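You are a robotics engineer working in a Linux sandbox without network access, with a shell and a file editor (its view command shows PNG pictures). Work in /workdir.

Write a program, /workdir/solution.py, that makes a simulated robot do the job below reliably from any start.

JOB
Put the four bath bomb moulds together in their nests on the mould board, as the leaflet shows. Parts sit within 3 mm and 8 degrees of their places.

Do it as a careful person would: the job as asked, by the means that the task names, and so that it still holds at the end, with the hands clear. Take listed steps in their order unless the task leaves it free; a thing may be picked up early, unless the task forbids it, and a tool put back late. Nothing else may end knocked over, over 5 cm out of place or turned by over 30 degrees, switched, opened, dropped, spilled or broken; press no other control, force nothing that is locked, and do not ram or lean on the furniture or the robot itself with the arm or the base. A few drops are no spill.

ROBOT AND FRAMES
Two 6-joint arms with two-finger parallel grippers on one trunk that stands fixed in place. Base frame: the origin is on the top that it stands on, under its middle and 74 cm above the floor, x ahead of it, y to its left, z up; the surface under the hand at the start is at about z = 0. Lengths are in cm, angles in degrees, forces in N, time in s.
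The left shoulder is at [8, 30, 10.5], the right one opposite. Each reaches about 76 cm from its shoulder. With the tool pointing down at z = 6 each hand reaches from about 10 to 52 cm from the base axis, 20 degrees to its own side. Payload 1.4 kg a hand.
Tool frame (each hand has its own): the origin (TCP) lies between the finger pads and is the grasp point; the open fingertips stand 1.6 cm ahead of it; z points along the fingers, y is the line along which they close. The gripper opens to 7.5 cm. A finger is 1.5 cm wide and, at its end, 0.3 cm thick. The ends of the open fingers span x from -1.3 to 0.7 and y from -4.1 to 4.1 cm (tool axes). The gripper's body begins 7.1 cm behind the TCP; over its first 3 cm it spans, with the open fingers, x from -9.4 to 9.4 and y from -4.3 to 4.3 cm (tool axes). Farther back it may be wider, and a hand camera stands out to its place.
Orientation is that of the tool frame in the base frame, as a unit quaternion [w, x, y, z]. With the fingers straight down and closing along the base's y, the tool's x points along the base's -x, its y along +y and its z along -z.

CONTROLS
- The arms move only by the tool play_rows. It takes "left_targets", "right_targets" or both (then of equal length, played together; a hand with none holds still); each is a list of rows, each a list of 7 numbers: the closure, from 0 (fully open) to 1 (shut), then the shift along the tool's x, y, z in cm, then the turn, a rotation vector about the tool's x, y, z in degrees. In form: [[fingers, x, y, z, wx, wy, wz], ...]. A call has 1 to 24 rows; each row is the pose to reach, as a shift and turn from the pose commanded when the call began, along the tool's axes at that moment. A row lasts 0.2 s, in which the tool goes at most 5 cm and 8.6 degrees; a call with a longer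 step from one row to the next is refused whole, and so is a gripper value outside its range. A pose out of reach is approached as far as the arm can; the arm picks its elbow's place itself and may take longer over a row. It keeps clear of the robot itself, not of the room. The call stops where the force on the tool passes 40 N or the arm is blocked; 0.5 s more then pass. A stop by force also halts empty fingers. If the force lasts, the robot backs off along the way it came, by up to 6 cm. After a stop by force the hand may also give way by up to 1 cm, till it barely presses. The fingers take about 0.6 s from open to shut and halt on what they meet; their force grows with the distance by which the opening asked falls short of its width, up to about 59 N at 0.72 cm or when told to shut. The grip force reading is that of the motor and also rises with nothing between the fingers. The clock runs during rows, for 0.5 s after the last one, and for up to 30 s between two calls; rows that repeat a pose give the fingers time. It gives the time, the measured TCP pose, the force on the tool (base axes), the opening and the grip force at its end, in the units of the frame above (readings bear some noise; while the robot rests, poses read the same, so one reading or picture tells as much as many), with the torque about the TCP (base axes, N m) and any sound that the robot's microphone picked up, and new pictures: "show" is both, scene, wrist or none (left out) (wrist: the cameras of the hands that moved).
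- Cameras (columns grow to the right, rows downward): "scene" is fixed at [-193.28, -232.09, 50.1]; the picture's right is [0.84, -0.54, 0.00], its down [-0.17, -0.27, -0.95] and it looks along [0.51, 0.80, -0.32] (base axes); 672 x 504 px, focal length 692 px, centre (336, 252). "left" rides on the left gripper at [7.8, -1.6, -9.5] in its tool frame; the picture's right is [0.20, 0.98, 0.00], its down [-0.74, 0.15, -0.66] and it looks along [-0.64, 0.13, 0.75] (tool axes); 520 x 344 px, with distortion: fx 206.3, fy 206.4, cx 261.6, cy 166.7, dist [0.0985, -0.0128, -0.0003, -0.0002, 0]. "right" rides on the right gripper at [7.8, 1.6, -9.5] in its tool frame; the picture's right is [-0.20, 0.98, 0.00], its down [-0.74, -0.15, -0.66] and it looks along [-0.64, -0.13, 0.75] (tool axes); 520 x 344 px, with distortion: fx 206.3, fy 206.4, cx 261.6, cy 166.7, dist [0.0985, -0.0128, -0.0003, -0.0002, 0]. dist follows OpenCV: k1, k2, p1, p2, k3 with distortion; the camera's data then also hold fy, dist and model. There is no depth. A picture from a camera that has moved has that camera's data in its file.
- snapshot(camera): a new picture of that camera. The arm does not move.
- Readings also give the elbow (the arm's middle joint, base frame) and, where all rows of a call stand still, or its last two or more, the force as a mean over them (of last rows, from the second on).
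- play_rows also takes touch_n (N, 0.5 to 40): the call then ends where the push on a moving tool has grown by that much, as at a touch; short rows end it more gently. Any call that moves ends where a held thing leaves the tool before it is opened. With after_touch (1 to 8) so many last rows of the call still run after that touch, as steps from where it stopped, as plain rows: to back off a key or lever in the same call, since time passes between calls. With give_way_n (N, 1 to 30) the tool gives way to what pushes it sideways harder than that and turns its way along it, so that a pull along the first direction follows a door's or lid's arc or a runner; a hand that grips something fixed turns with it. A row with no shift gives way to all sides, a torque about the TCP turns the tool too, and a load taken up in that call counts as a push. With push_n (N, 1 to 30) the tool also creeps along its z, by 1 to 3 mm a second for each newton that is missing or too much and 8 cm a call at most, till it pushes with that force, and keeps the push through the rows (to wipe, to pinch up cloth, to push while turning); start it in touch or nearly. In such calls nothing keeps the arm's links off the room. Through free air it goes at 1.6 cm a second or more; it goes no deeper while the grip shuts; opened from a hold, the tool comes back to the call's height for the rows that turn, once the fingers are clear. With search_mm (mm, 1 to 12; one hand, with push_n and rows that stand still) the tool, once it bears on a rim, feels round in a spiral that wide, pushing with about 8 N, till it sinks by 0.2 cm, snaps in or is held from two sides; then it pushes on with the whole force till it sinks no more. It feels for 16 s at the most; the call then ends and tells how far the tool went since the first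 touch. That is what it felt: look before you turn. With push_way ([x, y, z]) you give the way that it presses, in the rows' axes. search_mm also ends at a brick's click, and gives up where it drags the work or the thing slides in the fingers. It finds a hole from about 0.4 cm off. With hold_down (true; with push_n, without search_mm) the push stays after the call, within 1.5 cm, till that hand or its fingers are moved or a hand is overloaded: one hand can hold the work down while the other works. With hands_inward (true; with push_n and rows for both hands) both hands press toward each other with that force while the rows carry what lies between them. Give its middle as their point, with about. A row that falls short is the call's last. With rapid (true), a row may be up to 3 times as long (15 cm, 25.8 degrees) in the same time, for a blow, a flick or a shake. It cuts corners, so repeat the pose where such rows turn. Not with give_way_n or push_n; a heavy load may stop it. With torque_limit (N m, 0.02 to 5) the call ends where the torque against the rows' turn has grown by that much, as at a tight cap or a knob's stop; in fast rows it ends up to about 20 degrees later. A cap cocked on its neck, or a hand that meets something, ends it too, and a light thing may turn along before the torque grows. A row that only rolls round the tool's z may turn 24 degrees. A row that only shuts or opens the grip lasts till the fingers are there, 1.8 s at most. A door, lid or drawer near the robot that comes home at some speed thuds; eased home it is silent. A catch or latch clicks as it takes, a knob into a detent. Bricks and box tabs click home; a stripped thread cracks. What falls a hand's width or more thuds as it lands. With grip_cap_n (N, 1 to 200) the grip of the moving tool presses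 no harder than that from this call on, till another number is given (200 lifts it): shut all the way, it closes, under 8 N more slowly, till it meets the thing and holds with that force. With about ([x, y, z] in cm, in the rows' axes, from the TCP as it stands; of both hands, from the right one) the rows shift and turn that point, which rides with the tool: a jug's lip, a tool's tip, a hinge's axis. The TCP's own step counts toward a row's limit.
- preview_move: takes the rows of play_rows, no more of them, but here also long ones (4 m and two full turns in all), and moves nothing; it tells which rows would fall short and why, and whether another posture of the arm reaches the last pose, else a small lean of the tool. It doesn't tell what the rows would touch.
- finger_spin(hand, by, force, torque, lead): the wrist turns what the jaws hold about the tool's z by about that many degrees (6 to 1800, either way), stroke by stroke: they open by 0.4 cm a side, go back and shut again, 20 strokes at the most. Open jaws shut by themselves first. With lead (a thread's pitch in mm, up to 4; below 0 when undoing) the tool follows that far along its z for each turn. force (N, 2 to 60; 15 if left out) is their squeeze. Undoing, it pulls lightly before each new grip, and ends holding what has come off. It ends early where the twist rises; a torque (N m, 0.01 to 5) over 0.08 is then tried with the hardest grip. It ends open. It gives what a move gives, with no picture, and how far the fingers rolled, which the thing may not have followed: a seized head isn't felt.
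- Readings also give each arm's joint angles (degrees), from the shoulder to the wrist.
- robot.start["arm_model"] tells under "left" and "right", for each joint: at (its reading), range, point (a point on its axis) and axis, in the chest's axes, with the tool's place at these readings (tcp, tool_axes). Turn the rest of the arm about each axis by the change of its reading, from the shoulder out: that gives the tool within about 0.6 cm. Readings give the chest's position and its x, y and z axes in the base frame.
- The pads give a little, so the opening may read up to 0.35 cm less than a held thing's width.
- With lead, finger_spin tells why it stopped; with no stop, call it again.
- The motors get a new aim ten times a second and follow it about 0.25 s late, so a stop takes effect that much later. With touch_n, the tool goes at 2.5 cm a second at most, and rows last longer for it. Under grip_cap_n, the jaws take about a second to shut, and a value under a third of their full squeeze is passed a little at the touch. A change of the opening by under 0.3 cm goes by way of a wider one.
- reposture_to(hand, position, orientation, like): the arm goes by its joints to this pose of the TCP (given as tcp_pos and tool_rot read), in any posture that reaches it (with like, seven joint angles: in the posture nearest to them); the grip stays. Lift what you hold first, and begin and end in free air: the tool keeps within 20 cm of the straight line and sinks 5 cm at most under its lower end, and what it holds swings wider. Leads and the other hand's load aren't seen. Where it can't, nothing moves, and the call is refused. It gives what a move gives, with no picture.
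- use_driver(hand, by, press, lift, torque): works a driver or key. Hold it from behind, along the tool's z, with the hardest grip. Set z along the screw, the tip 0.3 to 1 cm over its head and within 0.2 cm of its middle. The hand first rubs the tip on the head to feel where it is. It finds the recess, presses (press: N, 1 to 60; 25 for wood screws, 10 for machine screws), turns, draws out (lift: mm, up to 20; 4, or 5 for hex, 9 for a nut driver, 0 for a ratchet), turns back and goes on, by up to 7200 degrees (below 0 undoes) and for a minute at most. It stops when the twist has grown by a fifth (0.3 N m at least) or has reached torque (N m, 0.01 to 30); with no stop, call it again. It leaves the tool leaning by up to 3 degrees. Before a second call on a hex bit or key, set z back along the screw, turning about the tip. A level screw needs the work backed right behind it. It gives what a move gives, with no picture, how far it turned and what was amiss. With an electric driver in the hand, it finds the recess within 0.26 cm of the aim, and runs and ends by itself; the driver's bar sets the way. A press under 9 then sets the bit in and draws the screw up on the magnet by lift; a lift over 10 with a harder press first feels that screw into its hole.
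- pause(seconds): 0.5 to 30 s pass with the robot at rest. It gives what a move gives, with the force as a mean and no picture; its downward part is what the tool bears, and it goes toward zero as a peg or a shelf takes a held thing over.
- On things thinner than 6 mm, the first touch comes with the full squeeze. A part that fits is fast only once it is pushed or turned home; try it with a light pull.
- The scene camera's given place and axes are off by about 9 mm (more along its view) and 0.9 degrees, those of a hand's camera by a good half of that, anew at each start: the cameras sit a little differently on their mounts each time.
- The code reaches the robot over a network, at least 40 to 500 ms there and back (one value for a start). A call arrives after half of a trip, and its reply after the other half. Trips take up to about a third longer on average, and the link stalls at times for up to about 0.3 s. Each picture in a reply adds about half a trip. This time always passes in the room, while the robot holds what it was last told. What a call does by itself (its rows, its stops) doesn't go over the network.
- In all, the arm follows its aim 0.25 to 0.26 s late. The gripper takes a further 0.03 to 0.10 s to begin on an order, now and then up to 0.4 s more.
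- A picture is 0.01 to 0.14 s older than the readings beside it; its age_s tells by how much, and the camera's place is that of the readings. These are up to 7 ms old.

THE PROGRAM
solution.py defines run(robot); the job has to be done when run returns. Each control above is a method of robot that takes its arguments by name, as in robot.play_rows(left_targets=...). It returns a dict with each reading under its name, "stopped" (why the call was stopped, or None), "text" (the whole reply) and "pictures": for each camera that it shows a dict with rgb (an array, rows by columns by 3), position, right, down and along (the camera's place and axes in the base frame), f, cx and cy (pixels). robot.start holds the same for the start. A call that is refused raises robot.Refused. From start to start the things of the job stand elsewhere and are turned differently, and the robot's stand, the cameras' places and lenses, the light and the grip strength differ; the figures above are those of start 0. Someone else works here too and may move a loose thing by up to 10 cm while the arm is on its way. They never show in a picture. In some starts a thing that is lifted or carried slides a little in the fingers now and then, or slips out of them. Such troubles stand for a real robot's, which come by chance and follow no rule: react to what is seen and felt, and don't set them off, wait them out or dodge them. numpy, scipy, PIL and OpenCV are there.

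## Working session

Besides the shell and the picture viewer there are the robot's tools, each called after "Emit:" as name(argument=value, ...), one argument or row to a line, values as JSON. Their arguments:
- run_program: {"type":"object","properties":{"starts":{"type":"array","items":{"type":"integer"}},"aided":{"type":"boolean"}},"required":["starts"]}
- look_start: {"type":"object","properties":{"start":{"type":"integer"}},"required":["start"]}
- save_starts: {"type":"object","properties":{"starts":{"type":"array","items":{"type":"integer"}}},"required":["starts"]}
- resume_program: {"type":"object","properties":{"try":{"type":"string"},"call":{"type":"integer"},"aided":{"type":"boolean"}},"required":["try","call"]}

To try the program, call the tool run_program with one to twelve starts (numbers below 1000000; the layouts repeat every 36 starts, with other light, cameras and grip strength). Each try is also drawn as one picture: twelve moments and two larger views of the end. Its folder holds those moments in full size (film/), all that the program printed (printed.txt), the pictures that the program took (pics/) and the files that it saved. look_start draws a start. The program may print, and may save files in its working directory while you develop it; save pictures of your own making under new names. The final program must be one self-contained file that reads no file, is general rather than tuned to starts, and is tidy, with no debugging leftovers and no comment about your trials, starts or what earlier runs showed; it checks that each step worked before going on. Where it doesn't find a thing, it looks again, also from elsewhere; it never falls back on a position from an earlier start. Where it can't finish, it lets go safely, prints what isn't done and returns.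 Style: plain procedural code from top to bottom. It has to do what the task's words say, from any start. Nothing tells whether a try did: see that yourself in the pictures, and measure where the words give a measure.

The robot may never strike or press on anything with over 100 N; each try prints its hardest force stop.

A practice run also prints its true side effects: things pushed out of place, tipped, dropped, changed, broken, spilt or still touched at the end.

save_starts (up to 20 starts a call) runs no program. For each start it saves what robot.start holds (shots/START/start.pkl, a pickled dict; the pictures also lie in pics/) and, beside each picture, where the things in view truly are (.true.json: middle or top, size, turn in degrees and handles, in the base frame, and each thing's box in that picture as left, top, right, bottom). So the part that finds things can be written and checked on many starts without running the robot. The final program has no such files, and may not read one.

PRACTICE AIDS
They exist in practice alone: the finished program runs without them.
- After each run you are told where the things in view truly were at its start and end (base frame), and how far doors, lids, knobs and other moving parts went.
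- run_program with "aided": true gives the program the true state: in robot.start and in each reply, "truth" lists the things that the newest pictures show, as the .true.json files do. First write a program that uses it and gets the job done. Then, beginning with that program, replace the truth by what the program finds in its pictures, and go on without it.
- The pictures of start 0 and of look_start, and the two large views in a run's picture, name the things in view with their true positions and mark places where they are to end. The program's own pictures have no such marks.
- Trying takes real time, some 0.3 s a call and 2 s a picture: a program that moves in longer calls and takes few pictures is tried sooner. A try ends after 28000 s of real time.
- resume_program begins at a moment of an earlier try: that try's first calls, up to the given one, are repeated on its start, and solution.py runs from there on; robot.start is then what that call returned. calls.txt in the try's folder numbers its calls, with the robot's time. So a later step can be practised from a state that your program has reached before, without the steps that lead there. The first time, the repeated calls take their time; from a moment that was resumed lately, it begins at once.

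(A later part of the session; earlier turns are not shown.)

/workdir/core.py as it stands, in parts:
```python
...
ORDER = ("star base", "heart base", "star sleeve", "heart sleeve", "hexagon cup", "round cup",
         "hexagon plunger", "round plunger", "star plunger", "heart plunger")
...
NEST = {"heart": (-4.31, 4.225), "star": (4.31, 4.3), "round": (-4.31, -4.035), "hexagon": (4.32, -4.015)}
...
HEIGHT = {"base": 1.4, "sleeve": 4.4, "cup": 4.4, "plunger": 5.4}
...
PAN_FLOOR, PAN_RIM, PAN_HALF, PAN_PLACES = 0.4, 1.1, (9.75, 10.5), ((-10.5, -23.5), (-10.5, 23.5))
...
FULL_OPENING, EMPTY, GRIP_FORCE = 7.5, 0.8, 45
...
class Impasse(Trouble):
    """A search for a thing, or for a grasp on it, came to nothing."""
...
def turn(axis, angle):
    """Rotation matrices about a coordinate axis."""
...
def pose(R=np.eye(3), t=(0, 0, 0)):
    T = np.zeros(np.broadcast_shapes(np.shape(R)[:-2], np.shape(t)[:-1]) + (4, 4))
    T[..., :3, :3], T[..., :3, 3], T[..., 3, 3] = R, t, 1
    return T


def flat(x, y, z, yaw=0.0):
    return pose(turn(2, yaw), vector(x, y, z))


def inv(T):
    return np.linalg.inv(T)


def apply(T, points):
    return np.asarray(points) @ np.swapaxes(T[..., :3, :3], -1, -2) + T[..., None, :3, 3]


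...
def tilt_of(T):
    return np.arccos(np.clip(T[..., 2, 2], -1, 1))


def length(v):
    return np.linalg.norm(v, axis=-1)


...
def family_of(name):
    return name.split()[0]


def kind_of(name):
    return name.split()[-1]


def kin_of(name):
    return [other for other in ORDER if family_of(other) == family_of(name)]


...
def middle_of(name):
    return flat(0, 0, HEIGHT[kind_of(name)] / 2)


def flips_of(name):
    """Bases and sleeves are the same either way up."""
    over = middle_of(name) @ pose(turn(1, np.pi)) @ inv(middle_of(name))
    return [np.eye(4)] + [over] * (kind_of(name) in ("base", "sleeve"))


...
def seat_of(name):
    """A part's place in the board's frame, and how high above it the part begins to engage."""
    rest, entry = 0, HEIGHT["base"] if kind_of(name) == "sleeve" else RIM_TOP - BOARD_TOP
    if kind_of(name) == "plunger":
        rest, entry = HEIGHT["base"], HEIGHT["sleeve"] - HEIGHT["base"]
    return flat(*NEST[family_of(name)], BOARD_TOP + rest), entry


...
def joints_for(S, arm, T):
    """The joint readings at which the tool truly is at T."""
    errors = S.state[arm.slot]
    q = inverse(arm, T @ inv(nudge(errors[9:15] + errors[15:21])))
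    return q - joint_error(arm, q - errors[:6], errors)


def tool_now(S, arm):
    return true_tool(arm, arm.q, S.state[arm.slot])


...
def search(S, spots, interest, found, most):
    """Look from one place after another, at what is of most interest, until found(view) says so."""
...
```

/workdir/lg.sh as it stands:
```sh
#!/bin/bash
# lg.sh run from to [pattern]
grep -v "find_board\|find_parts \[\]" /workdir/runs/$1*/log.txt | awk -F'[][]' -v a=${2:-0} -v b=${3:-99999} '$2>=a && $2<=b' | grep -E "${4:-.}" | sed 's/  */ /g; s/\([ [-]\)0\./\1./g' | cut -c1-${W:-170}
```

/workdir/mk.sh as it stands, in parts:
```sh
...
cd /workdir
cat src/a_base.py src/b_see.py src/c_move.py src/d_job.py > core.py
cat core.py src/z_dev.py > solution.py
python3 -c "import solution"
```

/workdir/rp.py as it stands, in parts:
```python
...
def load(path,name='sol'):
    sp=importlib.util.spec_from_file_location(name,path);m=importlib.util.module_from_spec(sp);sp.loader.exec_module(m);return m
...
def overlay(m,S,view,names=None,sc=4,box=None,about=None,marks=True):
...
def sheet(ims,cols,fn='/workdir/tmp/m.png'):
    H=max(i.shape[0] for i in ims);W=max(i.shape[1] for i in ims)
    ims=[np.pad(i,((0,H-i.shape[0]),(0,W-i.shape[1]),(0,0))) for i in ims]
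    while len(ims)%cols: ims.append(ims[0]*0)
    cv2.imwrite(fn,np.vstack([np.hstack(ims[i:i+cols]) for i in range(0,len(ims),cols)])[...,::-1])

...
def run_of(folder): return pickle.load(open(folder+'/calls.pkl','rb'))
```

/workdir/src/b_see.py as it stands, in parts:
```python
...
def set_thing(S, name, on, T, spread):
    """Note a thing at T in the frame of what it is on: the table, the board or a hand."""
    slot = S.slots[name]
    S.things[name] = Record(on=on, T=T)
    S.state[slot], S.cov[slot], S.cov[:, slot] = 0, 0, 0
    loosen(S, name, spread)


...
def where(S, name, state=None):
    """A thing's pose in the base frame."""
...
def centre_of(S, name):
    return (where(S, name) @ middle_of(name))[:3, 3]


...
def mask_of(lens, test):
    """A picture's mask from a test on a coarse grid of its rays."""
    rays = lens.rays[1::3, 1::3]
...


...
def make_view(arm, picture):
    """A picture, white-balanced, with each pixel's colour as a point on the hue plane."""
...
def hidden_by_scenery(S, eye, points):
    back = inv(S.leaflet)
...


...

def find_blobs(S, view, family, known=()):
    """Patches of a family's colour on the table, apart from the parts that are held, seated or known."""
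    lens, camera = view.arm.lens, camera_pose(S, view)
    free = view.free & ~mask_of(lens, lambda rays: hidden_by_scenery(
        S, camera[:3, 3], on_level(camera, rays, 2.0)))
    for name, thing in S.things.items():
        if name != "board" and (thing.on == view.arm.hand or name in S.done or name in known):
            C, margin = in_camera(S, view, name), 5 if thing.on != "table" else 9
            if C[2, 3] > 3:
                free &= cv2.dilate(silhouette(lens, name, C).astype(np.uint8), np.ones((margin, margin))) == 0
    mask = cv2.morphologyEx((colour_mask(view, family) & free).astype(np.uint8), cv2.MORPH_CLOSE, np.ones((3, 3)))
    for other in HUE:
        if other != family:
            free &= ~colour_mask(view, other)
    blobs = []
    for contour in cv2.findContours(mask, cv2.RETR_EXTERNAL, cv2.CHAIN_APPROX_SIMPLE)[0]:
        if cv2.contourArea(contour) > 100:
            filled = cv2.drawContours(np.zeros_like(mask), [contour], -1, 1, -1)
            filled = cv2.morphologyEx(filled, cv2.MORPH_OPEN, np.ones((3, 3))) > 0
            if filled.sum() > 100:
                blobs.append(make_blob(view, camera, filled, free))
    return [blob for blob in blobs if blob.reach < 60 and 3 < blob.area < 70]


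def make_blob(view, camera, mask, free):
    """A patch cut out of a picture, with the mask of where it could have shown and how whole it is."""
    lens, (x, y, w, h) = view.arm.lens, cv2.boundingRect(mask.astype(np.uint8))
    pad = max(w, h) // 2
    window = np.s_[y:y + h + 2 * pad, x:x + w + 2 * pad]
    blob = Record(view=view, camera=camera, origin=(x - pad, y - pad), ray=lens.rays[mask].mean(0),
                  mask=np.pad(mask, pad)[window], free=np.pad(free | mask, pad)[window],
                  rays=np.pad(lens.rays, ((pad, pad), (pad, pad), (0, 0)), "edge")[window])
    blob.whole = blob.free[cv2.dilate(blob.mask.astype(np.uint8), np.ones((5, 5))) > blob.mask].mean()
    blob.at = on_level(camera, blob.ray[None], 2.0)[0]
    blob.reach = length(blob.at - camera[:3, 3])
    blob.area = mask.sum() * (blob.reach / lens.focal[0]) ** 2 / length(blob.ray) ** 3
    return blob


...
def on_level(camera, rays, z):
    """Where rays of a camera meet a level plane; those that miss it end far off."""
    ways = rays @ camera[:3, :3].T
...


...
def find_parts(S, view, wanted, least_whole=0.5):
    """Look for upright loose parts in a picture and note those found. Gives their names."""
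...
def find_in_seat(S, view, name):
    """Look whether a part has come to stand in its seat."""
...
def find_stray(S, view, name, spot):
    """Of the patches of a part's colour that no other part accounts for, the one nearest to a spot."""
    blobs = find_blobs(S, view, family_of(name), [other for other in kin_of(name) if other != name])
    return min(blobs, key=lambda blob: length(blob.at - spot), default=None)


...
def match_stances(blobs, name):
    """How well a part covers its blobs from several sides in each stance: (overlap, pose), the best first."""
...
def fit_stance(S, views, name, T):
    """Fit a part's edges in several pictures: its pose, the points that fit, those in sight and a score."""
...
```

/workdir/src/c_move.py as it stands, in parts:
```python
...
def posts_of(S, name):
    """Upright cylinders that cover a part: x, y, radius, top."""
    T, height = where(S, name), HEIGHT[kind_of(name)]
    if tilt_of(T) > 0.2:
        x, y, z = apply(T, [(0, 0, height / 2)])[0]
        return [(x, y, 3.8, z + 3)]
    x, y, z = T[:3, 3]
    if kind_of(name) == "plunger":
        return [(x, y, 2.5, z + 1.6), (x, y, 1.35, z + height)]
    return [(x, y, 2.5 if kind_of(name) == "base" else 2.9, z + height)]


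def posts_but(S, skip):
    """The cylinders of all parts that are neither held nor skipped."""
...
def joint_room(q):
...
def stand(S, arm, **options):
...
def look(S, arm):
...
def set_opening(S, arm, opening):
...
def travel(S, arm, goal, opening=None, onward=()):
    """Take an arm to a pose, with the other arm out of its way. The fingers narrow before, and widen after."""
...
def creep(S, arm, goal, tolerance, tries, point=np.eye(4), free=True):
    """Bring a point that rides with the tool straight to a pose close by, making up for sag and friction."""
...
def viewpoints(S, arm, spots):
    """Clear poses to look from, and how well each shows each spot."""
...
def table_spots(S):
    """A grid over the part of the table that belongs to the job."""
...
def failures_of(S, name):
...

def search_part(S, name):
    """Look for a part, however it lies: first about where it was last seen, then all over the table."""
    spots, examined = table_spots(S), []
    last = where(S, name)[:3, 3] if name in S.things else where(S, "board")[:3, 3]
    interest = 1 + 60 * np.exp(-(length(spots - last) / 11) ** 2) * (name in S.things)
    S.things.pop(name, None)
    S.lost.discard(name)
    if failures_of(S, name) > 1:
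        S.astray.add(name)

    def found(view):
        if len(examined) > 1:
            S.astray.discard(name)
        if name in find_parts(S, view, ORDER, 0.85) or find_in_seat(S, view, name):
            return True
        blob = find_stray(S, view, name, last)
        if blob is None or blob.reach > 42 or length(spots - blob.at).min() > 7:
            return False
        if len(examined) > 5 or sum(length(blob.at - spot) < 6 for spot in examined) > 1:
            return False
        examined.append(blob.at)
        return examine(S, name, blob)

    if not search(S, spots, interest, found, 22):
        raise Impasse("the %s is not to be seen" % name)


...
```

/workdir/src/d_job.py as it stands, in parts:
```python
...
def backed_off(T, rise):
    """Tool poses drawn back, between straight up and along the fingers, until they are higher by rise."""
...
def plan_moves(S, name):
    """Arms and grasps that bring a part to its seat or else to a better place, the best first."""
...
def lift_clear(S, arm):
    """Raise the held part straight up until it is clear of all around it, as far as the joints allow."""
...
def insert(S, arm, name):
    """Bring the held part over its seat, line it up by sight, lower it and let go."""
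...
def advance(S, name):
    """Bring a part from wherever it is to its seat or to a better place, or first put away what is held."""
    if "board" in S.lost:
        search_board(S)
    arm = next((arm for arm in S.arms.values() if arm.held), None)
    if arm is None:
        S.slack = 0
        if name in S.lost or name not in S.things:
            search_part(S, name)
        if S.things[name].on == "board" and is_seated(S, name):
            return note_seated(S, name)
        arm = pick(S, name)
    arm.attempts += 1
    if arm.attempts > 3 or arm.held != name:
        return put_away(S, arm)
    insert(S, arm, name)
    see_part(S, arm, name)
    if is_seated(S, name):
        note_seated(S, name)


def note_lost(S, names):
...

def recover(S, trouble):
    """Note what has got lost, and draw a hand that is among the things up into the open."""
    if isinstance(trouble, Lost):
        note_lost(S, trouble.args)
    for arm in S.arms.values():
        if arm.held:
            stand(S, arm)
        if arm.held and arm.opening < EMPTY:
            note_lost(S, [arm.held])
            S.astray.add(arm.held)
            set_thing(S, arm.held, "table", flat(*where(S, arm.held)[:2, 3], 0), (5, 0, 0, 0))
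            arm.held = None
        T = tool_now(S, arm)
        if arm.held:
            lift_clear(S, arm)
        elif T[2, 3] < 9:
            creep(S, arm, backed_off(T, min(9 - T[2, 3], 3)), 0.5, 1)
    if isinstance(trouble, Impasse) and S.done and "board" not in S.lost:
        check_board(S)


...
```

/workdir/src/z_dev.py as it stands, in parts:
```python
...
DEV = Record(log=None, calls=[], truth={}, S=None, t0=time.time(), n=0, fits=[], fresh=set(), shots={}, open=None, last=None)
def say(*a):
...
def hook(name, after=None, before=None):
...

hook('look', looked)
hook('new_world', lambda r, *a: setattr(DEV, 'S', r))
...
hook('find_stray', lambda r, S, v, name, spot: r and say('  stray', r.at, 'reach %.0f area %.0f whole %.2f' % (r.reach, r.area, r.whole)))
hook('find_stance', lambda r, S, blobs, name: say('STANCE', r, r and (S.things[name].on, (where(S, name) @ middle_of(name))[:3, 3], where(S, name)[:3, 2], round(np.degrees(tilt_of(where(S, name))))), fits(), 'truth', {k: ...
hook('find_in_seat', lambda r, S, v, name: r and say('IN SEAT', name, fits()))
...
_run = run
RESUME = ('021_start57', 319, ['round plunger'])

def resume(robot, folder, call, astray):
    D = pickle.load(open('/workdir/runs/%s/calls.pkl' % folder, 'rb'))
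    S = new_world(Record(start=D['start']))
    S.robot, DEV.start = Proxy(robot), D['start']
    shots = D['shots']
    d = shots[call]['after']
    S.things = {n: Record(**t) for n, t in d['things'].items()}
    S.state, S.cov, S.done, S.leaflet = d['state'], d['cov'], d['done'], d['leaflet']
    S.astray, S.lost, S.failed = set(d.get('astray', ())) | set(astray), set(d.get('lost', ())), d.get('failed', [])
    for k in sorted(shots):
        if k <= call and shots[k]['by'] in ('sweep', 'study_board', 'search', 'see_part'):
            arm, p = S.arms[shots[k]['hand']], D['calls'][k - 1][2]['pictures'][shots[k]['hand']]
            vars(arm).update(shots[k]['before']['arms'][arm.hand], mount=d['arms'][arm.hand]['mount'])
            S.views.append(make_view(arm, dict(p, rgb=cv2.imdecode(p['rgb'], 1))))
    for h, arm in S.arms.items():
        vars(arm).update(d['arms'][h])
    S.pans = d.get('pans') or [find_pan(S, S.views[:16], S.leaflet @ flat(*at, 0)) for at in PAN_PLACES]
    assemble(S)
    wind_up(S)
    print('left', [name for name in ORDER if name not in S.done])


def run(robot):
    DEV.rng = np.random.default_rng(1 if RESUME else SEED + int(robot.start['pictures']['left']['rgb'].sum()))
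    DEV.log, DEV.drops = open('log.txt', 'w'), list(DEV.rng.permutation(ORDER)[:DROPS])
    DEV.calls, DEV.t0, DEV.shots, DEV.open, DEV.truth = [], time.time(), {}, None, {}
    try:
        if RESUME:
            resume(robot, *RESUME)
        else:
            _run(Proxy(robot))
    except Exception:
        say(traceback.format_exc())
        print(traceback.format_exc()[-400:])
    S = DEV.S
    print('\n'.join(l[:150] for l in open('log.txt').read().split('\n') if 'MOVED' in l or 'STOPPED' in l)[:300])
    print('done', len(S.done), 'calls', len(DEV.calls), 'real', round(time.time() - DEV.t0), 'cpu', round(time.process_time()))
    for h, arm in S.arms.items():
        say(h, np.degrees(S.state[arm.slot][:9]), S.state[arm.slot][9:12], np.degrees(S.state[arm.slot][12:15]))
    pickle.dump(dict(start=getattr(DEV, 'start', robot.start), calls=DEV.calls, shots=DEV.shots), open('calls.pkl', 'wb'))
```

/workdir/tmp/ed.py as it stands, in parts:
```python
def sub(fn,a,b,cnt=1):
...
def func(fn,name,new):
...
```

Emit:
resume_program(
  try="021_start57",
  call=319,
  aided=true,
)

```text
start 57: the program ran to its end; ended at 1846 s after 429 calls; force stops 0; side effects: none; picture: runs/023_start57/film.png
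truly, at the start (base frame, cm): mould board middle [33.4, -19.0, 0.9], turned -90.0 degrees; heart mould base middle [12.3, -1.6, 0.7], turned -29.0 degrees; heart mould sleeve middle [11.7, -52.3, 2.2], turned 159.0 degrees; star mould base middle [37.2, -61.9, 0.7], turned -138.0 degrees; star mould sleeve middle [27.6, 19.6, 2.2], turned -115.0 degrees; star mould plunger middle [30.7, 10.1, 3.1], turned 138.0 degrees; round mould plunger middle [19.7, -39.5, 2.7], turned 170.0 degrees; hexagon mould cup middle [38.0, -49.3, 2.6], turned -75.0 degrees; hexagon mould plunger middle [25.1, 1.7, 3.1], turned -94.0 degrees; blue hose plug middle [37.2, 31.5, 4.5], turned -90.0 degrees; red hose plug middle [37.2, 26.0, 4.5], turned -90.0 degrees; blue air hose middle [27.6, 35.5, 1.5]; blue hose plug middle [37.2, 39.5, 4.5], turned -90.0 degrees; red air hose middle [24.1, 35.0, 1.1]; red hose plug middle [37.2, 44.0, 4.5], turned -90.0 degrees; yellow hose plug middle [37.2, 48.5, 4.5], turned -90.0 degrees
truly, at the end (base frame, cm): mould board middle [33.4, -19.0, 0.9], turned -90.0 degrees; heart mould sleeve middle [37.6, -14.6, 3.4], turned -91.0 degrees; heart mould plunger middle [19.6, -13.2, 2.7], turned 164.0 degrees; star mould sleeve middle [37.8, -23.4, 3.4], turned -162.0 degrees; star mould plunger middle [30.7, 10.1, 3.1], turned 138.0 degrees; round mould cup middle [29.4, -14.6, 3.4], turned 45.0 degrees; round mould plunger middle [30.1, -14.1, 7.5], turned 59.0 degrees; hexagon mould cup middle [29.3, -23.3, 3.4], turned -30.0 degrees; red air hose middle [24.1, 35.0, 1.1]; plunger pan middle [32.4, -42.5, 0.6], turned -90.0 degrees; blue hose plug middle [37.2, 31.5, 4.5], turned -90.0 degrees; bath bomb press middle [47.1, 48.0, 14.4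], turned -90.0 degrees; red hose plug middle [37.2, 26.0, 4.5], turned -90.0 degrees
round plunger: lost sight of the round plunger
round plunger: lost sight of the round plunger
round plunger: lost sight of the round plunger
round plunger: lost sight of the round plunger
round plunger: the right arm stopped: stopped in row 4 (right hand): the held thing left the tool; the commanded pose is now the measured one
round plunger: the round plunger is not to be seen
round plunger: the round plunger is not to be seen
round plunger: the round plunger is not to be seen
left ['round plunger', 'star plunger', 'heart plunger']
[186] STOPPED stopped in row 4 (right hand): the held thing left the tool; the commanded pose is now the measured one
done 7 calls 429 real 1602 cpu 111
```

```bash
cd /workdir; W=175 ./lg.sh 023_start57 0 225 'PLAN|STANCE|TROUBLE|RELEASE|load|STOPPED|MOVED|carry|SEARCH|IN SEAT|stray' | head -75
```

```text
[4] PLAN round plunger left cost 17.34 slack 0 polar [-60.26 54.12 5.95 12.11 24.66 -16.71] theta 90 direct False
[5] TROUBLE Lost('round plunger') 4 ['assemble', 'advance', 'pick', 'see_part']
[5] SEARCH
[8] stray [ 36. -18.01 2. ] reach 32 area 6 whole .29
[12] stray [ 34.35 -17.65 2. ] reach 21 area 20 whole .73
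[15] stray [ 34.27 -16.52 2. ] reach 22 area 12 whole .36
[17] stray [ 33.73 -17.46 2. ] reach 23 area 13 whole .69
[20] stray [ 35.13 -19.29 2. ] reach 26 area 4 whole .34
[20] STANCE False False s4 roup 97/35 | s1 roup 144/17 | s1 roup 90/25 truth {'centre': [33.8, -17.8, 3.1], 'yaw': 61.0, 'tilt': 107}
[24] stray [ 34.96 -18.79 2. ] reach 37 area 11 whole .32
[26] stray [ 34.41 -17.78 2. ] reach 21 area 21 whole .77
[29] stray [ 34.32 -16.49 2. ] reach 23 area 12 whole .35
[31] stray [ 33.72 -17.47 2. ] reach 23 area 13 whole .68
[34] stray [ 35.06 -19.33 2. ] reach 26 area 4 whole .31
[34] STANCE True ('table', array([ 34.27, -17.25, 3.23]), array([ .78, .56, -.29]), 107) s0 roup 117/19 | s0 roup 124/13 | s0 roup 99/29 truth {'centre': [33.8, -17.8, 3.1], '
[38] PLAN round plunger left cost 18.42 slack 0 polar [-60.26 53.58 6.3 15.75 29.17 -19.38] theta 90 direct False
[46] TROUBLE Lost('round plunger') 3 ['assemble', 'advance', 'pick']
[47] SEARCH
[50] stray [ 35.96 -18.26 2. ] reach 32 area 6 whole .28
[54] stray [ 34.29 -17.83 2. ] reach 21 area 21 whole .80
[57] stray [ 34.33 -16.74 2. ] reach 22 area 12 whole .36
[59] stray [ 33.64 -17.69 2. ] reach 23 area 14 whole .72
[62] stray [ 34.6 -19.48 2. ] reach 26 area 5 whole .33
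[62] STANCE True ('table', array([ 34.2 , -17.5 , 3.22]), array([ .78, .56, -.28]), 106) s0 roup 72/19 | s0 roup 98/15 | s0 roup 74/36 truth {'centre': [33.7, -18.0, 3.1], 'ya
[66] PLAN round plunger left cost 19.49 slack 0 polar [-60.56 53.98 5.95 15.65 29.3 -18.68] theta 90 direct False
[67] TROUBLE Lost('round plunger') 4 ['assemble', 'advance', 'pick', 'see_part']
[67] SEARCH
[70] stray [ 35.85 -18.39 2. ] reach 33 area 7 whole .29
[74] stray [ 34.3 -17.86 2. ] reach 21 area 21 whole .78
[77] stray [ 34.32 -16.8 2. ] reach 22 area 12 whole .37
[79] stray [ 33.65 -17.7 2. ] reach 23 area 14 whole .73
[82] stray [ 34.6 -19.53 2. ] reach 26 area 5 whole .35
[82] STANCE True ('table', array([ 34.22, -17.54, 3.22]), array([ .78, .56, -.27]), 106) s1 roup 117/21 | s0 roup 131/22 | s0 roup 75/42 truth {'centre': [33.7, -18.0, 3.1], '
[86] PLAN round plunger left cost 17.50 slack .3 polar [-60.71 53.67 5.7 19.44 38.35 -20.36] theta 90 direct False
[96] load round plunger w 1.71 s0 roup 109/80 | s2 roup 112/80
[96] RELEASE 10.1734931811121 (array([15.27, 7.83, 2.48]), 90, array([-65.73, 23.32, 5.27, 51.16, -. , -.29]))
[98] load round plunger w 1.71 s0 roup 110/76 | s0 roup 108/75
[100] carry h 1.02 miss [-.02 .02 -.03] F [-.8, .1, -.2] 
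[102] carry h .05 miss [-.1 -.02 .21] F [.9, .3, 3.3] push
[109] PLAN round plunger left cost 3.24 slack .3 polar [-58.16 20.24 2.9 -46.85 45. -.95] theta 45 direct False
[110] TROUBLE Lost('round plunger') 4 ['assemble', 'advance', 'pick', 'see_part']
[110] SEARCH
[113] stray [15.95 10.62 2. ] reach 28 area 23 whole 1.00
[116] stray [16.59 10.26 2. ] reach 22 area 21 whole .88
[120] stray [15.53 10.27 2. ] reach 21 area 25 whole 1.00
[123] stray [16.01 10.95 2. ] reach 21 area 19 whole .91
[127] stray [16.77 10.61 2. ] reach 25 area 20 whole 1.00
[127] STANCE False False s0 roup 107/16 | s0 roup 114/7 | s0 roup 91/20 truth {'centre': [16.1, 11.1, 1.9], 'yaw': 14.0, 'tilt': 107}
[130] stray [16.46 10.88 2. ] reach 25 area 19 whole 1.00
[133] stray [16.22 10.54 2. ] reach 21 area 22 whole 1.00
[136] stray [15.55 10.32 2. ] reach 21 area 25 whole 1.00
[139] stray [16.58 10.71 2. ] reach 25 area 20 whole 1.00
[143] stray [16.16 11.15 2. ] reach 26 area 24 whole 1.00
[143] STANCE True ('table', array([16.31, 11.13, 2.3 ]), array([ .24, .93, -.28]), 106) s0 roup 139/18 | s0 roup 153/45 | s0 roup 148/10 truth {'centre': [16.1, 11.1, 1.9], 'y
[145] PLAN round plunger left cost 4.83 slack .3 polar [-56.5 19.88 2.19 -45.01 44.23 -6.64] theta 62 direct False
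[157] load round plunger w 2.38 s10 roup 68/33 | s3 roup 70/40 | s12 roup 62/66
[157] RELEASE 1.5111123134804316 (array([17.65, 15.47, .59]), 12, array([-52.65, 18.99, 5.63, 129.71, -48.6 , 3.24]))
[162] load round plunger w 2.38 s0 roup 61/80 | s5 roup 61/72
[163] carry h -.95 miss [-.12 .04 -.09] F [.3, -.2, .5] 
[165] carry h -1.92 miss [-.09 -.06 .14] F [.0, .6, .9] push
[172] PLAN round plunger right cost .06 slack .3 polar [ 75.77 46. 5.96 -15.77 14. -. ] theta 14 direct True
[181] load round plunger w 2.31 s0 roup 120/75 | s0 roup 120/75
[184] carry h 4.33 miss [-.07 -.11 .13] F [.7, .5, .0] 
[186] STOPPED stopped in row 4 (right hand): the held thing left the tool; the commanded pose is now the measured one
[186] TROUBLE Trouble('the right arm stopped: stopped in row 4 (right hand): the held thing left the tool; the commanded pose is now the measured one') 9 ['assemble', 'advance
[187] SEARCH
[191] stray [39.9 -8.4 2. ] reach 38 area 13 whole .59
[203] stray [ 38.83 -10.49 2. ] reach 32 area 5 whole .34
[205] stray [ 35.75 -11.77 2. ] reach 20 area 6 whole .44
[212] stray [32.92 -1.73 2. ] reach 33 area 20 whole .65
[217] stray [ 42.46 -21.07 2. ] reach 40 area 5 whole .25
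```

```bash
cd /workdir; export OMP_NUM_THREADS=1 OPENBLAS_NUM_THREADS=1; rm -f tmp/m.png; python3 tmp/v.py 023_start57 'round cup' 400 3 183-206; python3 - <<'EOF'
import sys; sys.path.insert(0,'/workdir')
import rp
D=rp.run_of('/workdir/runs/023_start57')
for k in range(182,192):
    n,kk,r=D['calls'][k-1]
    print(k,n,[ (t['centre'],t.get('tilt'),t.get('yaw')) for t in (r.get('truth') or []) if t['name']=='round mould plunger'],r.get('right_grip_width'))
EOF
```

```text
182 play_rows [([29.6, -14.4, 12.4], 0, 60.0)] 2.31
183 play_rows [([29.6, -14.4, 12.4], 0, 60.0)] 2.31
184 play_rows [([29.3, -14.9, 9.6], 1, 60.0)] 2.31
185 play_rows [([29.3, -14.9, 9.6], 1, 60.0)] 2.31
186 play_rows [([30.1, -14.1, 7.5], 29, 59.0)] 0.0
187 play_rows [([30.1, -14.1, 7.5], 29, 59.0)] 0.0
188 play_rows [([30.1, -14.1, 7.5], 29, 59.0)] 0.0
189 reposture_to [([30.1, -14.1, 7.5], 29, 59.0)] 0.0
190 play_rows [([30.1, -14.1, 7.5], 29, 59.0)] 7.49
191 play_rows [([30.1, -14.1, 7.5], 29, 59.0)] 7.49
```

View /workdir/tmp/m.png

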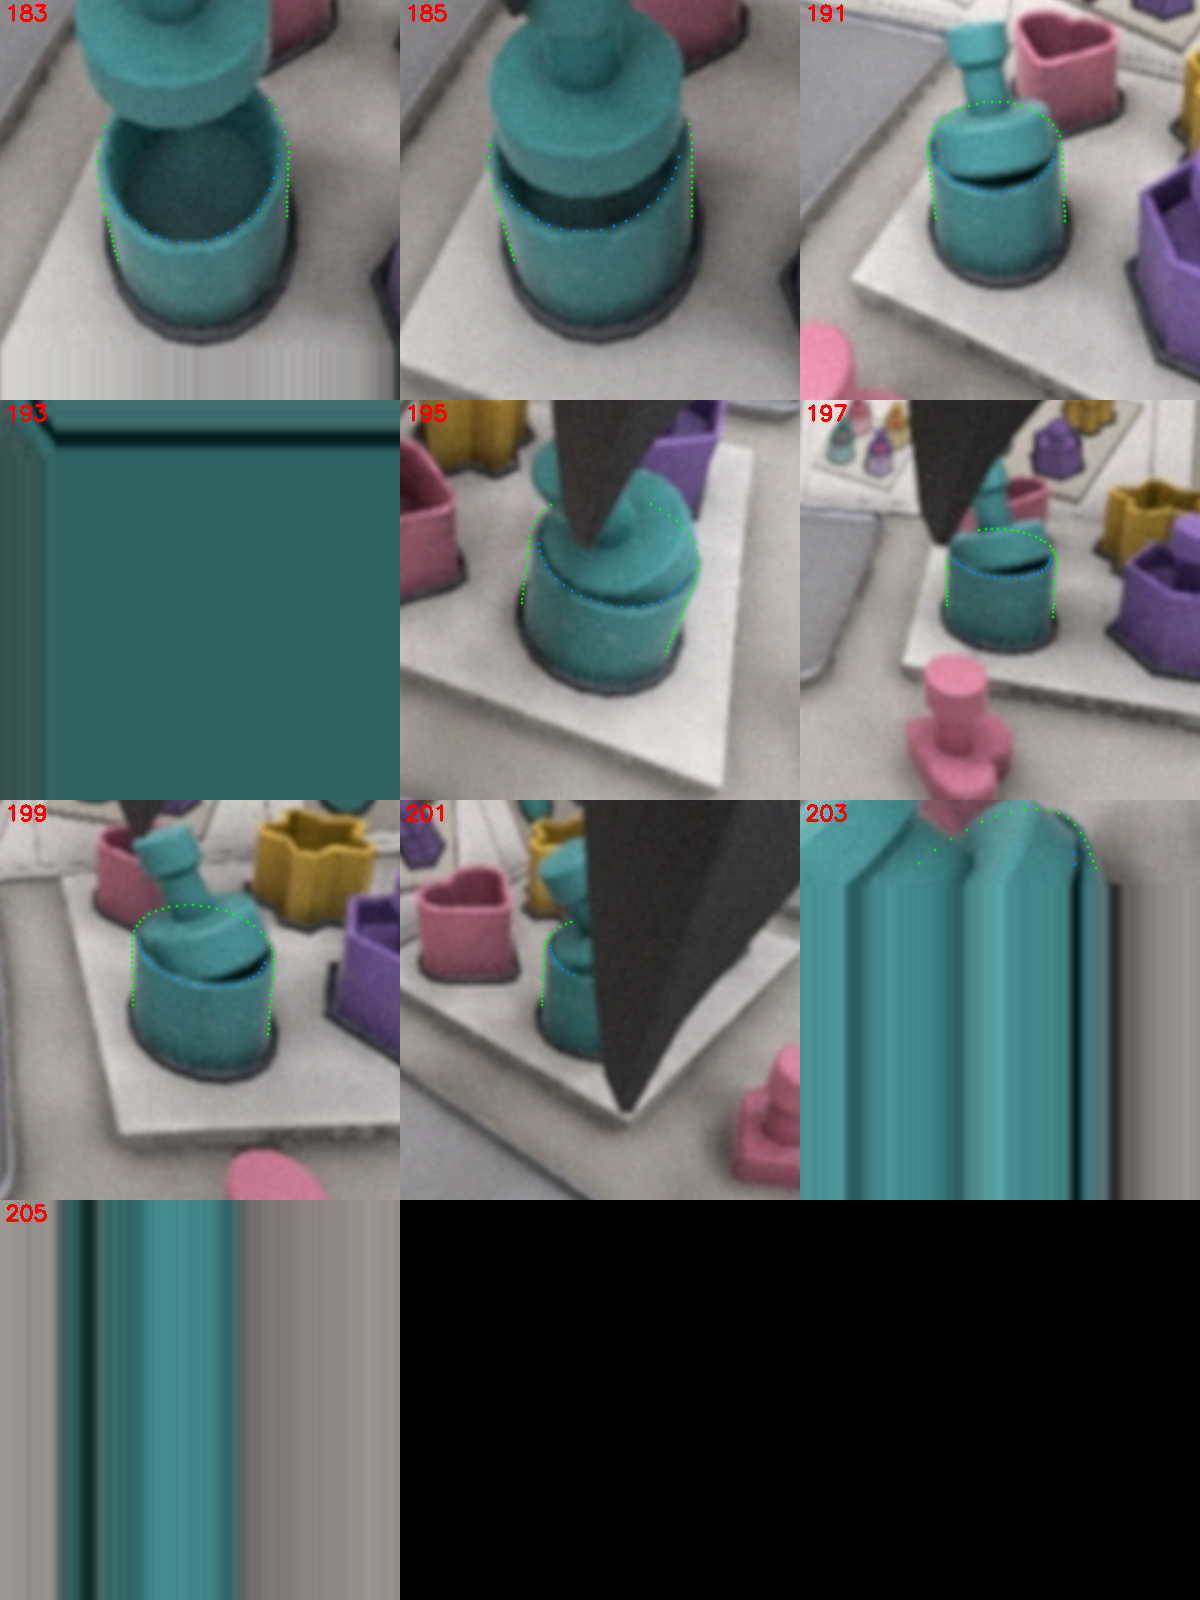

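```bash
cd /workdir; export OMP_NUM_THREADS=1 OPENBLAS_NUM_THREADS=1; cat > tmp/sl.py <<'EOF'
import sys; sys.path.insert(0,'/workdir')
import rp,glob,re,numpy as np,os
for F in sorted(glob.glob('runs/*')):
    if not os.path.exists(F+'/log.txt'): continue
    L=open(F+'/log.txt').read().split('\n')
    ev=[l for l in L if re.search('TROUBLE.*(left the tool|has left)',l)]
    if not ev: continue
    D=rp.run_of(F)
    for l in ev:
        k=int(l[1:l.index(']')])
        j=k
        R=lambda i:D['calls'][i-1][2]
        while j>1 and not ('grip_cap_n' in D['calls'][j-1][1] and list(D['calls'][j-1][1].values())[0][0][0]==1): j-=1
        h=[x for x in D['calls'][j-1][1] if 'targets' in x][0].split('_')[0]
        path=sum(np.linalg.norm(np.subtract(R(i+1)[h+'_tcp_pos'],R(i)[h+'_tcp_pos'])) for i in range(j,k) if all(not isinstance(R(x),str) and h+'_tcp_pos' in R(x) for x in (i,i+1)))
        name=[x for x in L if 'PLAN' in x and int(x[1:x.index(']')])<k][-1].split()[2:4]
        print(F[5:],k,name,'t since grip %.1f'%(R(k)['time']-R(j)['time']),'path %.0f'%path,'z %.1f'%R(k)[h+'_tcp_pos'][2],re.findall(r"'(\w+)'",l.split(') ')[-1])[2:7])
EOF
python3 tmp/sl.py; ls runs | wc -l
```

```text
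013_start9 205 ['hexagon', 'cup'] t since grip 6.3 path 13 z 12.4 ['insert', 'hover', 'travel', 'follow', 'play']
015_start2 102 ['heart', 'base'] t since grip 0.8 path 0 z 11.6 ['insert', 'practice_drop', 'check_grip']
015_start2 176 ['star', 'sleeve'] t since grip 0.9 path 0 z 12.2 ['insert', 'practice_drop', 'check_grip']
015_start2 260 ['heart', 'sleeve'] t since grip 0.9 path 0 z 11.6 ['insert', 'practice_drop', 'check_grip']
015_start2 338 ['hexagon', 'cup'] t since grip 0.9 path 0 z 12.2 ['insert', 'practice_drop', 'check_grip']
015_start2 431 ['round', 'cup'] t since grip 0.8 path 0 z 12.7 ['insert', 'practice_drop', 'check_grip']
015_start2 542 ['round', 'plunger'] t since grip 0.9 path 0 z 13.3 ['insert', 'practice_drop', 'check_grip']
015_start2 670 ['star', 'plunger'] t since grip 0.8 path 0 z 13.2 ['insert', 'practice_drop', 'check_grip']
017_start25 230 ['round', 'cup'] t since grip 9.1 path 20 z 15.4 ['insert', 'hover', 'travel', 'follow', 'play']
017_start9 208 ['round', 'cup'] t since grip 6.8 path 15 z 12.4 ['insert', 'hover', 'travel', 'follow', 'play']
019_start68 190 ['hexagon', 'cup'] t since grip 6.9 path 26 z 10.2 ['insert', 'hover', 'travel', 'follow', 'play']
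020_start54 215 ['round', 'cup'] t since grip 15.5 path 40 z 8.0 ['insert', 'carry', 'creep', 'play']
021_start56 176 ['heart', 'sleeve'] t since grip 13.2 path 52 z 10.4 ['put_away', 'travel', 'follow', 'play', 'play']
021_start60 245 ['round', 'cup'] t since grip 10.9 path 16 z 7.2 ['insert', 'carry', 'creep', 'play', 'play']
021_start64 171 ['heart', 'base'] t since grip 6.2 path 14 z 15.4 ['insert', 'hover', 'travel', 'follow', 'play']
023_start57 186 ['round', 'plunger'] t since grip 15.8 path 39 z 11.7 ['insert', 'lower_past', 'carry', 'creep', 'play']
49
```

```bash
cd /workdir; export OMP_NUM_THREADS=1 OPENBLAS_NUM_THREADS=1; cat > tmp/p106.py <<'EOF'
from ed import *
sub('b_see.py','''def find_blobs(S, view, family, known=()):
    """Patches of a family's colour on the table, apart from the parts that are held, seated or known."""
''','''def find_blobs(S, view, family, known=(), level=2.0):
    """Patches of a family's colour at about a level, apart from the parts that are held, seated or known."""
''')
sub('b_see.py','''    free = view.free & ~mask_of(lens, lambda rays: hidden_by_scenery(
        S, camera[:3, 3], on_level(camera, rays, 2.0)))
''','''    free = view.free & ~mask_of(lens, lambda rays: hidden_by_scenery(S, camera[:3, 3], on_level(camera, rays, level)))
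''')
sub('b_see.py','blobs.append(make_blob(view, camera, filled, free))','blobs.append(make_blob(view, camera, filled, free, level))')
sub('b_see.py','def make_blob(view, camera, mask, free):','def make_blob(view, camera, mask, free, level):')
sub('b_see.py','blob.at = on_level(camera, blob.ray[None], 2.0)[0]','blob.at = on_level(camera, blob.ray[None], level)[0]')
sub('b_see.py','[other for other in kin_of(name) if other != name])','[other for other in kin_of(name) if other != name], spot[2])')
func('b_see.py','find_stance','''
def cocked_poses(S, name):
    """Poses of a part that has caught on the way into its seat."""
    seat, entry = seat_of(name)
    return [where(S, "board") @ seat @ flat(0, 0, entry + 0.8 - tilt, heading) @ pose(turn(1, tilt))
            @ flat(0, 0, -0.8, -heading) for tilt, count in ((0, 1), (rad(16), 6), (rad(32), 10))
            for heading in np.arange(count) * 2 * np.pi / count]


def find_stance(S, name, views, blobs, guesses):
    """Work out from pictures from several sides how a part lies, and note it."""
    matches = [T for overlap, T in match_stances(blobs, name)[:18] if overlap > 0.6] if len(blobs) > 1 else []
    fits = [fit_stance(S, views, name, T) for T in matches + guesses]
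    T, good, count, _ = max(fits, key=lambda fit: fit[3], default=(None, 0, 0, 0))
    if good < max(0.65 * count, 60):
        return False
    T = min((T @ flip for flip in flips_of(name)), key=tilt_of)
    board = where(S, "board")
    if length((T @ middle_of(name) - board @ seat_of(name)[0])[:2, 3]) < 2.5:
        set_thing(S, name, "board", inv(board) @ T, (0.3, 0.3, 2, 2))
    else:
        set_thing(S, name, "table", T, (0.3, 0.3, 2, 2))
    S.astray.add(name)
    if tilt_of(T) < rad(4) and T[2, 3] < PAN_FLOOR + 0.4:
        S.astray.remove(name)
    return True
''')
sub('c_move.py','''    if tilt_of(T) > 0.2:
        x, y, z = apply(T, [(0, 0, height / 2)])[0]
''','''    if tilt_of(T) > 0.2 or name in S.lost:
        x, y, z = centre_of(S, name)
''')
func('c_move.py','examine','''
def examine(S, name, spot, guesses):
    """Look at a spot from several sides. Tells whether a part is there, in a pose guessed or in any other."""
    options = [(arm, *viewpoints(S, arm, spot[None])) for arm in S.arms.values()]
    arm, poses, shows = max(options, key=lambda option: option[2].sum() * (1 + (option[0] is S.views[-1].arm)))
    ways = (poses @ arm.mount)[:, :3, 3] - spot
    worth = shows[:, 0] * np.clip(22 / length(ways), 0, 1)
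    ways /= length(ways)[:, None]
    views, blobs = [], []
    for _ in range(6):
        if len(views) == 4 or worth.max(initial=0) == 0:
            break
        k = worth.argmax()
        worth *= np.minimum(length(ways - ways[k]), 1)
        with suppress(Trouble):
            travel(S, arm, poses[k], FULL_OPENING)
            view = look(S, arm)
            if guesses and find_in_seat(S, view, name):
                return True
            blob = find_stray(S, view, name, spot)
            if blob is not None and length(blob.at - spot) < 9:
                blobs.append(blob)
            elif not guesses:
                worth *= 0.5 * bool(blobs)
                continue
            views.append(view)
    return len(views) > 1 and find_stance(S, name, views, blobs, guesses)


def examine_mould(S, name):
    """Look whether a part that was last seen over one of the moulds has landed in or on it."""
    for family, at in NEST.items():
        tall = any(HEIGHT[kind_of(other)] > 4 for other in S.done if family_of(other) == family)
        spot = apply(where(S, "board"), [(*at, 7 if tall else 3)])[0]
        if name in S.things and length((centre_of(S, name) - spot)[:2]) < 4:
            return examine(S, name, spot, cocked_poses(S, name) if family == family_of(name) else [])
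    return False
''')
func('c_move.py','search_part','''
def search_part(S, name):
    """Look for a part, however it lies: first about where it was last seen, then all over the table."""
    spots, examined = table_spots(S), []
    last = np.r_[where(S, name if name in S.things else "board")[:2, 3], 2]
    interest = 1 + 60 * np.exp(-(length(spots - last) / 11) ** 2) * (name in S.things)
    if failures_of(S, name) > 1:
        S.astray.add(name)

    def found(view):
        if len(examined) > 1:
            S.astray.discard(name)
        if name in find_parts(S, view, ORDER, 0.85) or find_in_seat(S, view, name):
            return True
        blob = find_stray(S, view, name, last)
        if blob is None or blob.reach > 42 or length(spots - blob.at).min() > 7:
            return False
        if len(examined) > 5 or sum(length(blob.at - spot) < 6 for spot in examined) > 1:
            return False
        examined.append(blob.at)
        return examine(S, name, blob.at, [])

    if not (examine_mould(S, name) or search(S, spots, interest, found, 22)):
        raise Impasse("the %s is not to be seen" % name)
    S.lost.discard(name)
''')
func('d_job.py','let_go','''
def draw_back(S, arm, rise):
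    """Draw the empty fingers up and back, less far if the joints don't allow it."""
    ends = np.array([backed_off(tool_now(S, arm), share * rise) for share in (1, 0.8, 0.6, 0.3)])
    creep(S, arm, ends[np.argmax(joint_room(joints_for(S, arm, ends)) > -rad(1))], 0.5, 1)


def let_go(S, arm, spare, rise):
    arm.held = None
    set_opening(S, arm, arm.opening + spare)
    stand(S, arm)
    draw_back(S, arm, rise)
''')
sub('d_job.py','''            note_lost(S, [arm.held])
            S.astray.add(arm.held)
            set_thing(S, arm.held, "table", flat(*where(S, arm.held)[:2, 3], 0), (5, 0, 0, 0))
            arm.held = None
        T = tool_now(S, arm)
        if arm.held:
            lift_clear(S, arm)
        elif T[2, 3] < 9:
            creep(S, arm, backed_off(T, min(9 - T[2, 3], 3)), 0.5, 1)
''','''            note_dropped(S, arm)
        if arm.held:
            lift_clear(S, arm)
        elif tool_now(S, arm)[2, 3] < 13:
            draw_back(S, arm, min(15 - tool_now(S, arm)[2, 3], 5))
''')
sub('d_job.py','''def recover(S, trouble):''','''def note_dropped(S, arm):
    """Until it is found, a dropped part counts as standing on the highest thing under it."""
    name, arm.held = arm.held, None
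    x, y, _ = centre_of(S, name)
    tops = [top for *at, radius, top in posts_but(S, [name]) if length(np.subtract(at, (x, y))) < radius + 1]
    set_thing(S, name, "table", flat(x, y, max(tops, default=0)), (5, 5, 0, 0))
    note_lost(S, [name])
    S.astray.add(name)


def recover(S, trouble):''')
sub('z_dev.py',"hook('find_stance', lambda r, S, blobs, name: say('STANCE', r,","hook('find_stance', lambda r, S, name, views, blobs, guesses: say('STANCE', r, len(views), len(blobs), len(guesses), best_fits(),")
sub('z_dev.py',"round(np.degrees(tilt_of(where(S, name))))), fits(), 'truth'","round(np.degrees(tilt_of(where(S, name))))), fits()[:0], 'truth'")
sub('z_dev.py',"hook('look', looked)","""def best_fits():
    r, DEV.stances = sorted(DEV.stances, key=lambda f: -f[3]), []
    return ' '.join('%d/%d t%d' % (100 * f[1] / max(f[2], 1), f[2], np.degrees(tilt_of(f[0]))) for f in r[:3])


DEV.stances = []
hook('fit_stance', lambda r, *a: DEV.stances.append(r))
hook('look', looked)""")
sub('z_dev.py',"RESUME = ('021_start57', 319, ['round plunger'])","RESUME = ('023_start57', 185, [])")
sub('z_dev.py',"""    for k in sorted(shots):
        if k <= call and shots[k]['by'] in ('sweep', 'study_board', 'search', 'see_part'):
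            arm, p = S.arms[shots[k]['hand']], D['calls'][k - 1][2]['pictures'][shots[k]['hand']]
            vars(arm).update(shots[k]['before']['arms'][arm.hand], mount=d['arms'][arm.hand]['mount'])
            S.views.append(make_view(arm, dict(p, rgb=cv2.imdecode(p['rgb'], 1))))
""","""    chain, DEV.parent = [(D, call)], (folder, call)
    while chain[0][0].get('parent') or folder == '023_start57' and len(chain) == 1:
        f, c = chain[0][0].get('parent') or ('021_start57', 319)
        chain.insert(0, (pickle.load(open('/workdir/runs/%s/calls.pkl' % f, 'rb')), c))
    for E, upto in chain:
        for k, shot in sorted(E['shots'].items()):
            if k <= upto and shot['by'] in ('sweep', 'study_board', 'search', 'see_part'):
                arm, p = S.arms[shot['hand']], E['calls'][k - 1][2]['pictures'][shot['hand']]
                vars(arm).update(shot['before']['arms'][arm.hand], mount=d['arms'][arm.hand]['mount'])
                S.views.append(make_view(arm, dict(p, rgb=cv2.imdecode(p['rgb'], 1))))
""")
sub('z_dev.py',"calls=DEV.calls, shots=DEV.shots)","calls=DEV.calls, shots=DEV.shots, parent=getattr(DEV, 'parent', None))")
EOF
cd tmp && python3 p106.py && cd .. && ./mk.sh; head -3 runs/023_start57/calls.txt; wc -l runs/023_start57/calls.txt
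cat > tmp/ck.py <<'EOF'
from eg import *
import time
F='/workdir/runs/023_start57'; n='round plunger'
S,_=rp.shot(m,F,191); S.lost={n}
vs=[]
for k in (191,195,197,199):
    _,v=rp.shot(m,F,k); v.arm=S.arms[v.arm.hand]; vs.append(v)
spot=m.apply(m.where(S,'board'),[(*m.NEST['round'],7)])[0]
blobs=[m.find_stray(S,v,n,spot) for v in vs]; print([b and (b.at,round(b.area)) for b in blobs])
t0=time.time()
for label,c in (('cocked',m.cocked_poses(S,n)),('blob',[T for o,T in m.match_stances([b for b in blobs if b],n)[:18] if o>.6])):
    fits=sorted([m.fit_stance(S,vs,n,T) for T in c],key=lambda f:-f[3])
    print(label,len(c),[((f[0]@m.middle_of(n))[:3,3],round(np.degrees(m.tilt_of(f[0]))),round(f[1]/f[2],2),f[2]) for f in fits[:4]],time.time()-t0)
print(m.find_stance(S,n,vs,[b for b in blobs if b],m.cocked_poses(S,n)))
if n in S.things:
    rp.sheet([rp.overlay(m,S,v,[n],3,300,n) for v in vs],4)
    S.lost=set(); print([(p.arm.hand,round(p.cost,1),p.direct) for p in list(m.plan_moves(S,n))[:3]])
EOF
rm -f tmp/m.png; python3 tmp/ck.py | sed 's/array//g; s/np.float64//g'
```

```text
1 2.2 s play_rows
2 3.2 s reposture_to
3 6.5 s play_rows
748 runs/023_start57/calls.txt
[(([ 33.53, -11.93,   6.98]), 8), (([44.83, -0.9 ,  6.98]), 4), (([ 38.46, -26.32,   6.98]), 5), (([ 44.4 , -12.02,   6.98]), 5)]
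cocked 17 [(([ 30.09, -13.65,   8.09]), 28, (0.61), 400), (([ 30.13, -13.67,   8.1 ]), 27, (0.58), 399), (([ 30.16, -13.67,   8.04]), 28, (0.57), 395), (([ 30.09, -13.66,   8.12]), 27, (0.57), 402)] 5.03094220161438
blob 0 [] 5.031651735305786
False
```

View /workdir/tmp/m.png

```text
The path /workdir/tmp/m.png does not exist. Please provide a valid path.
```

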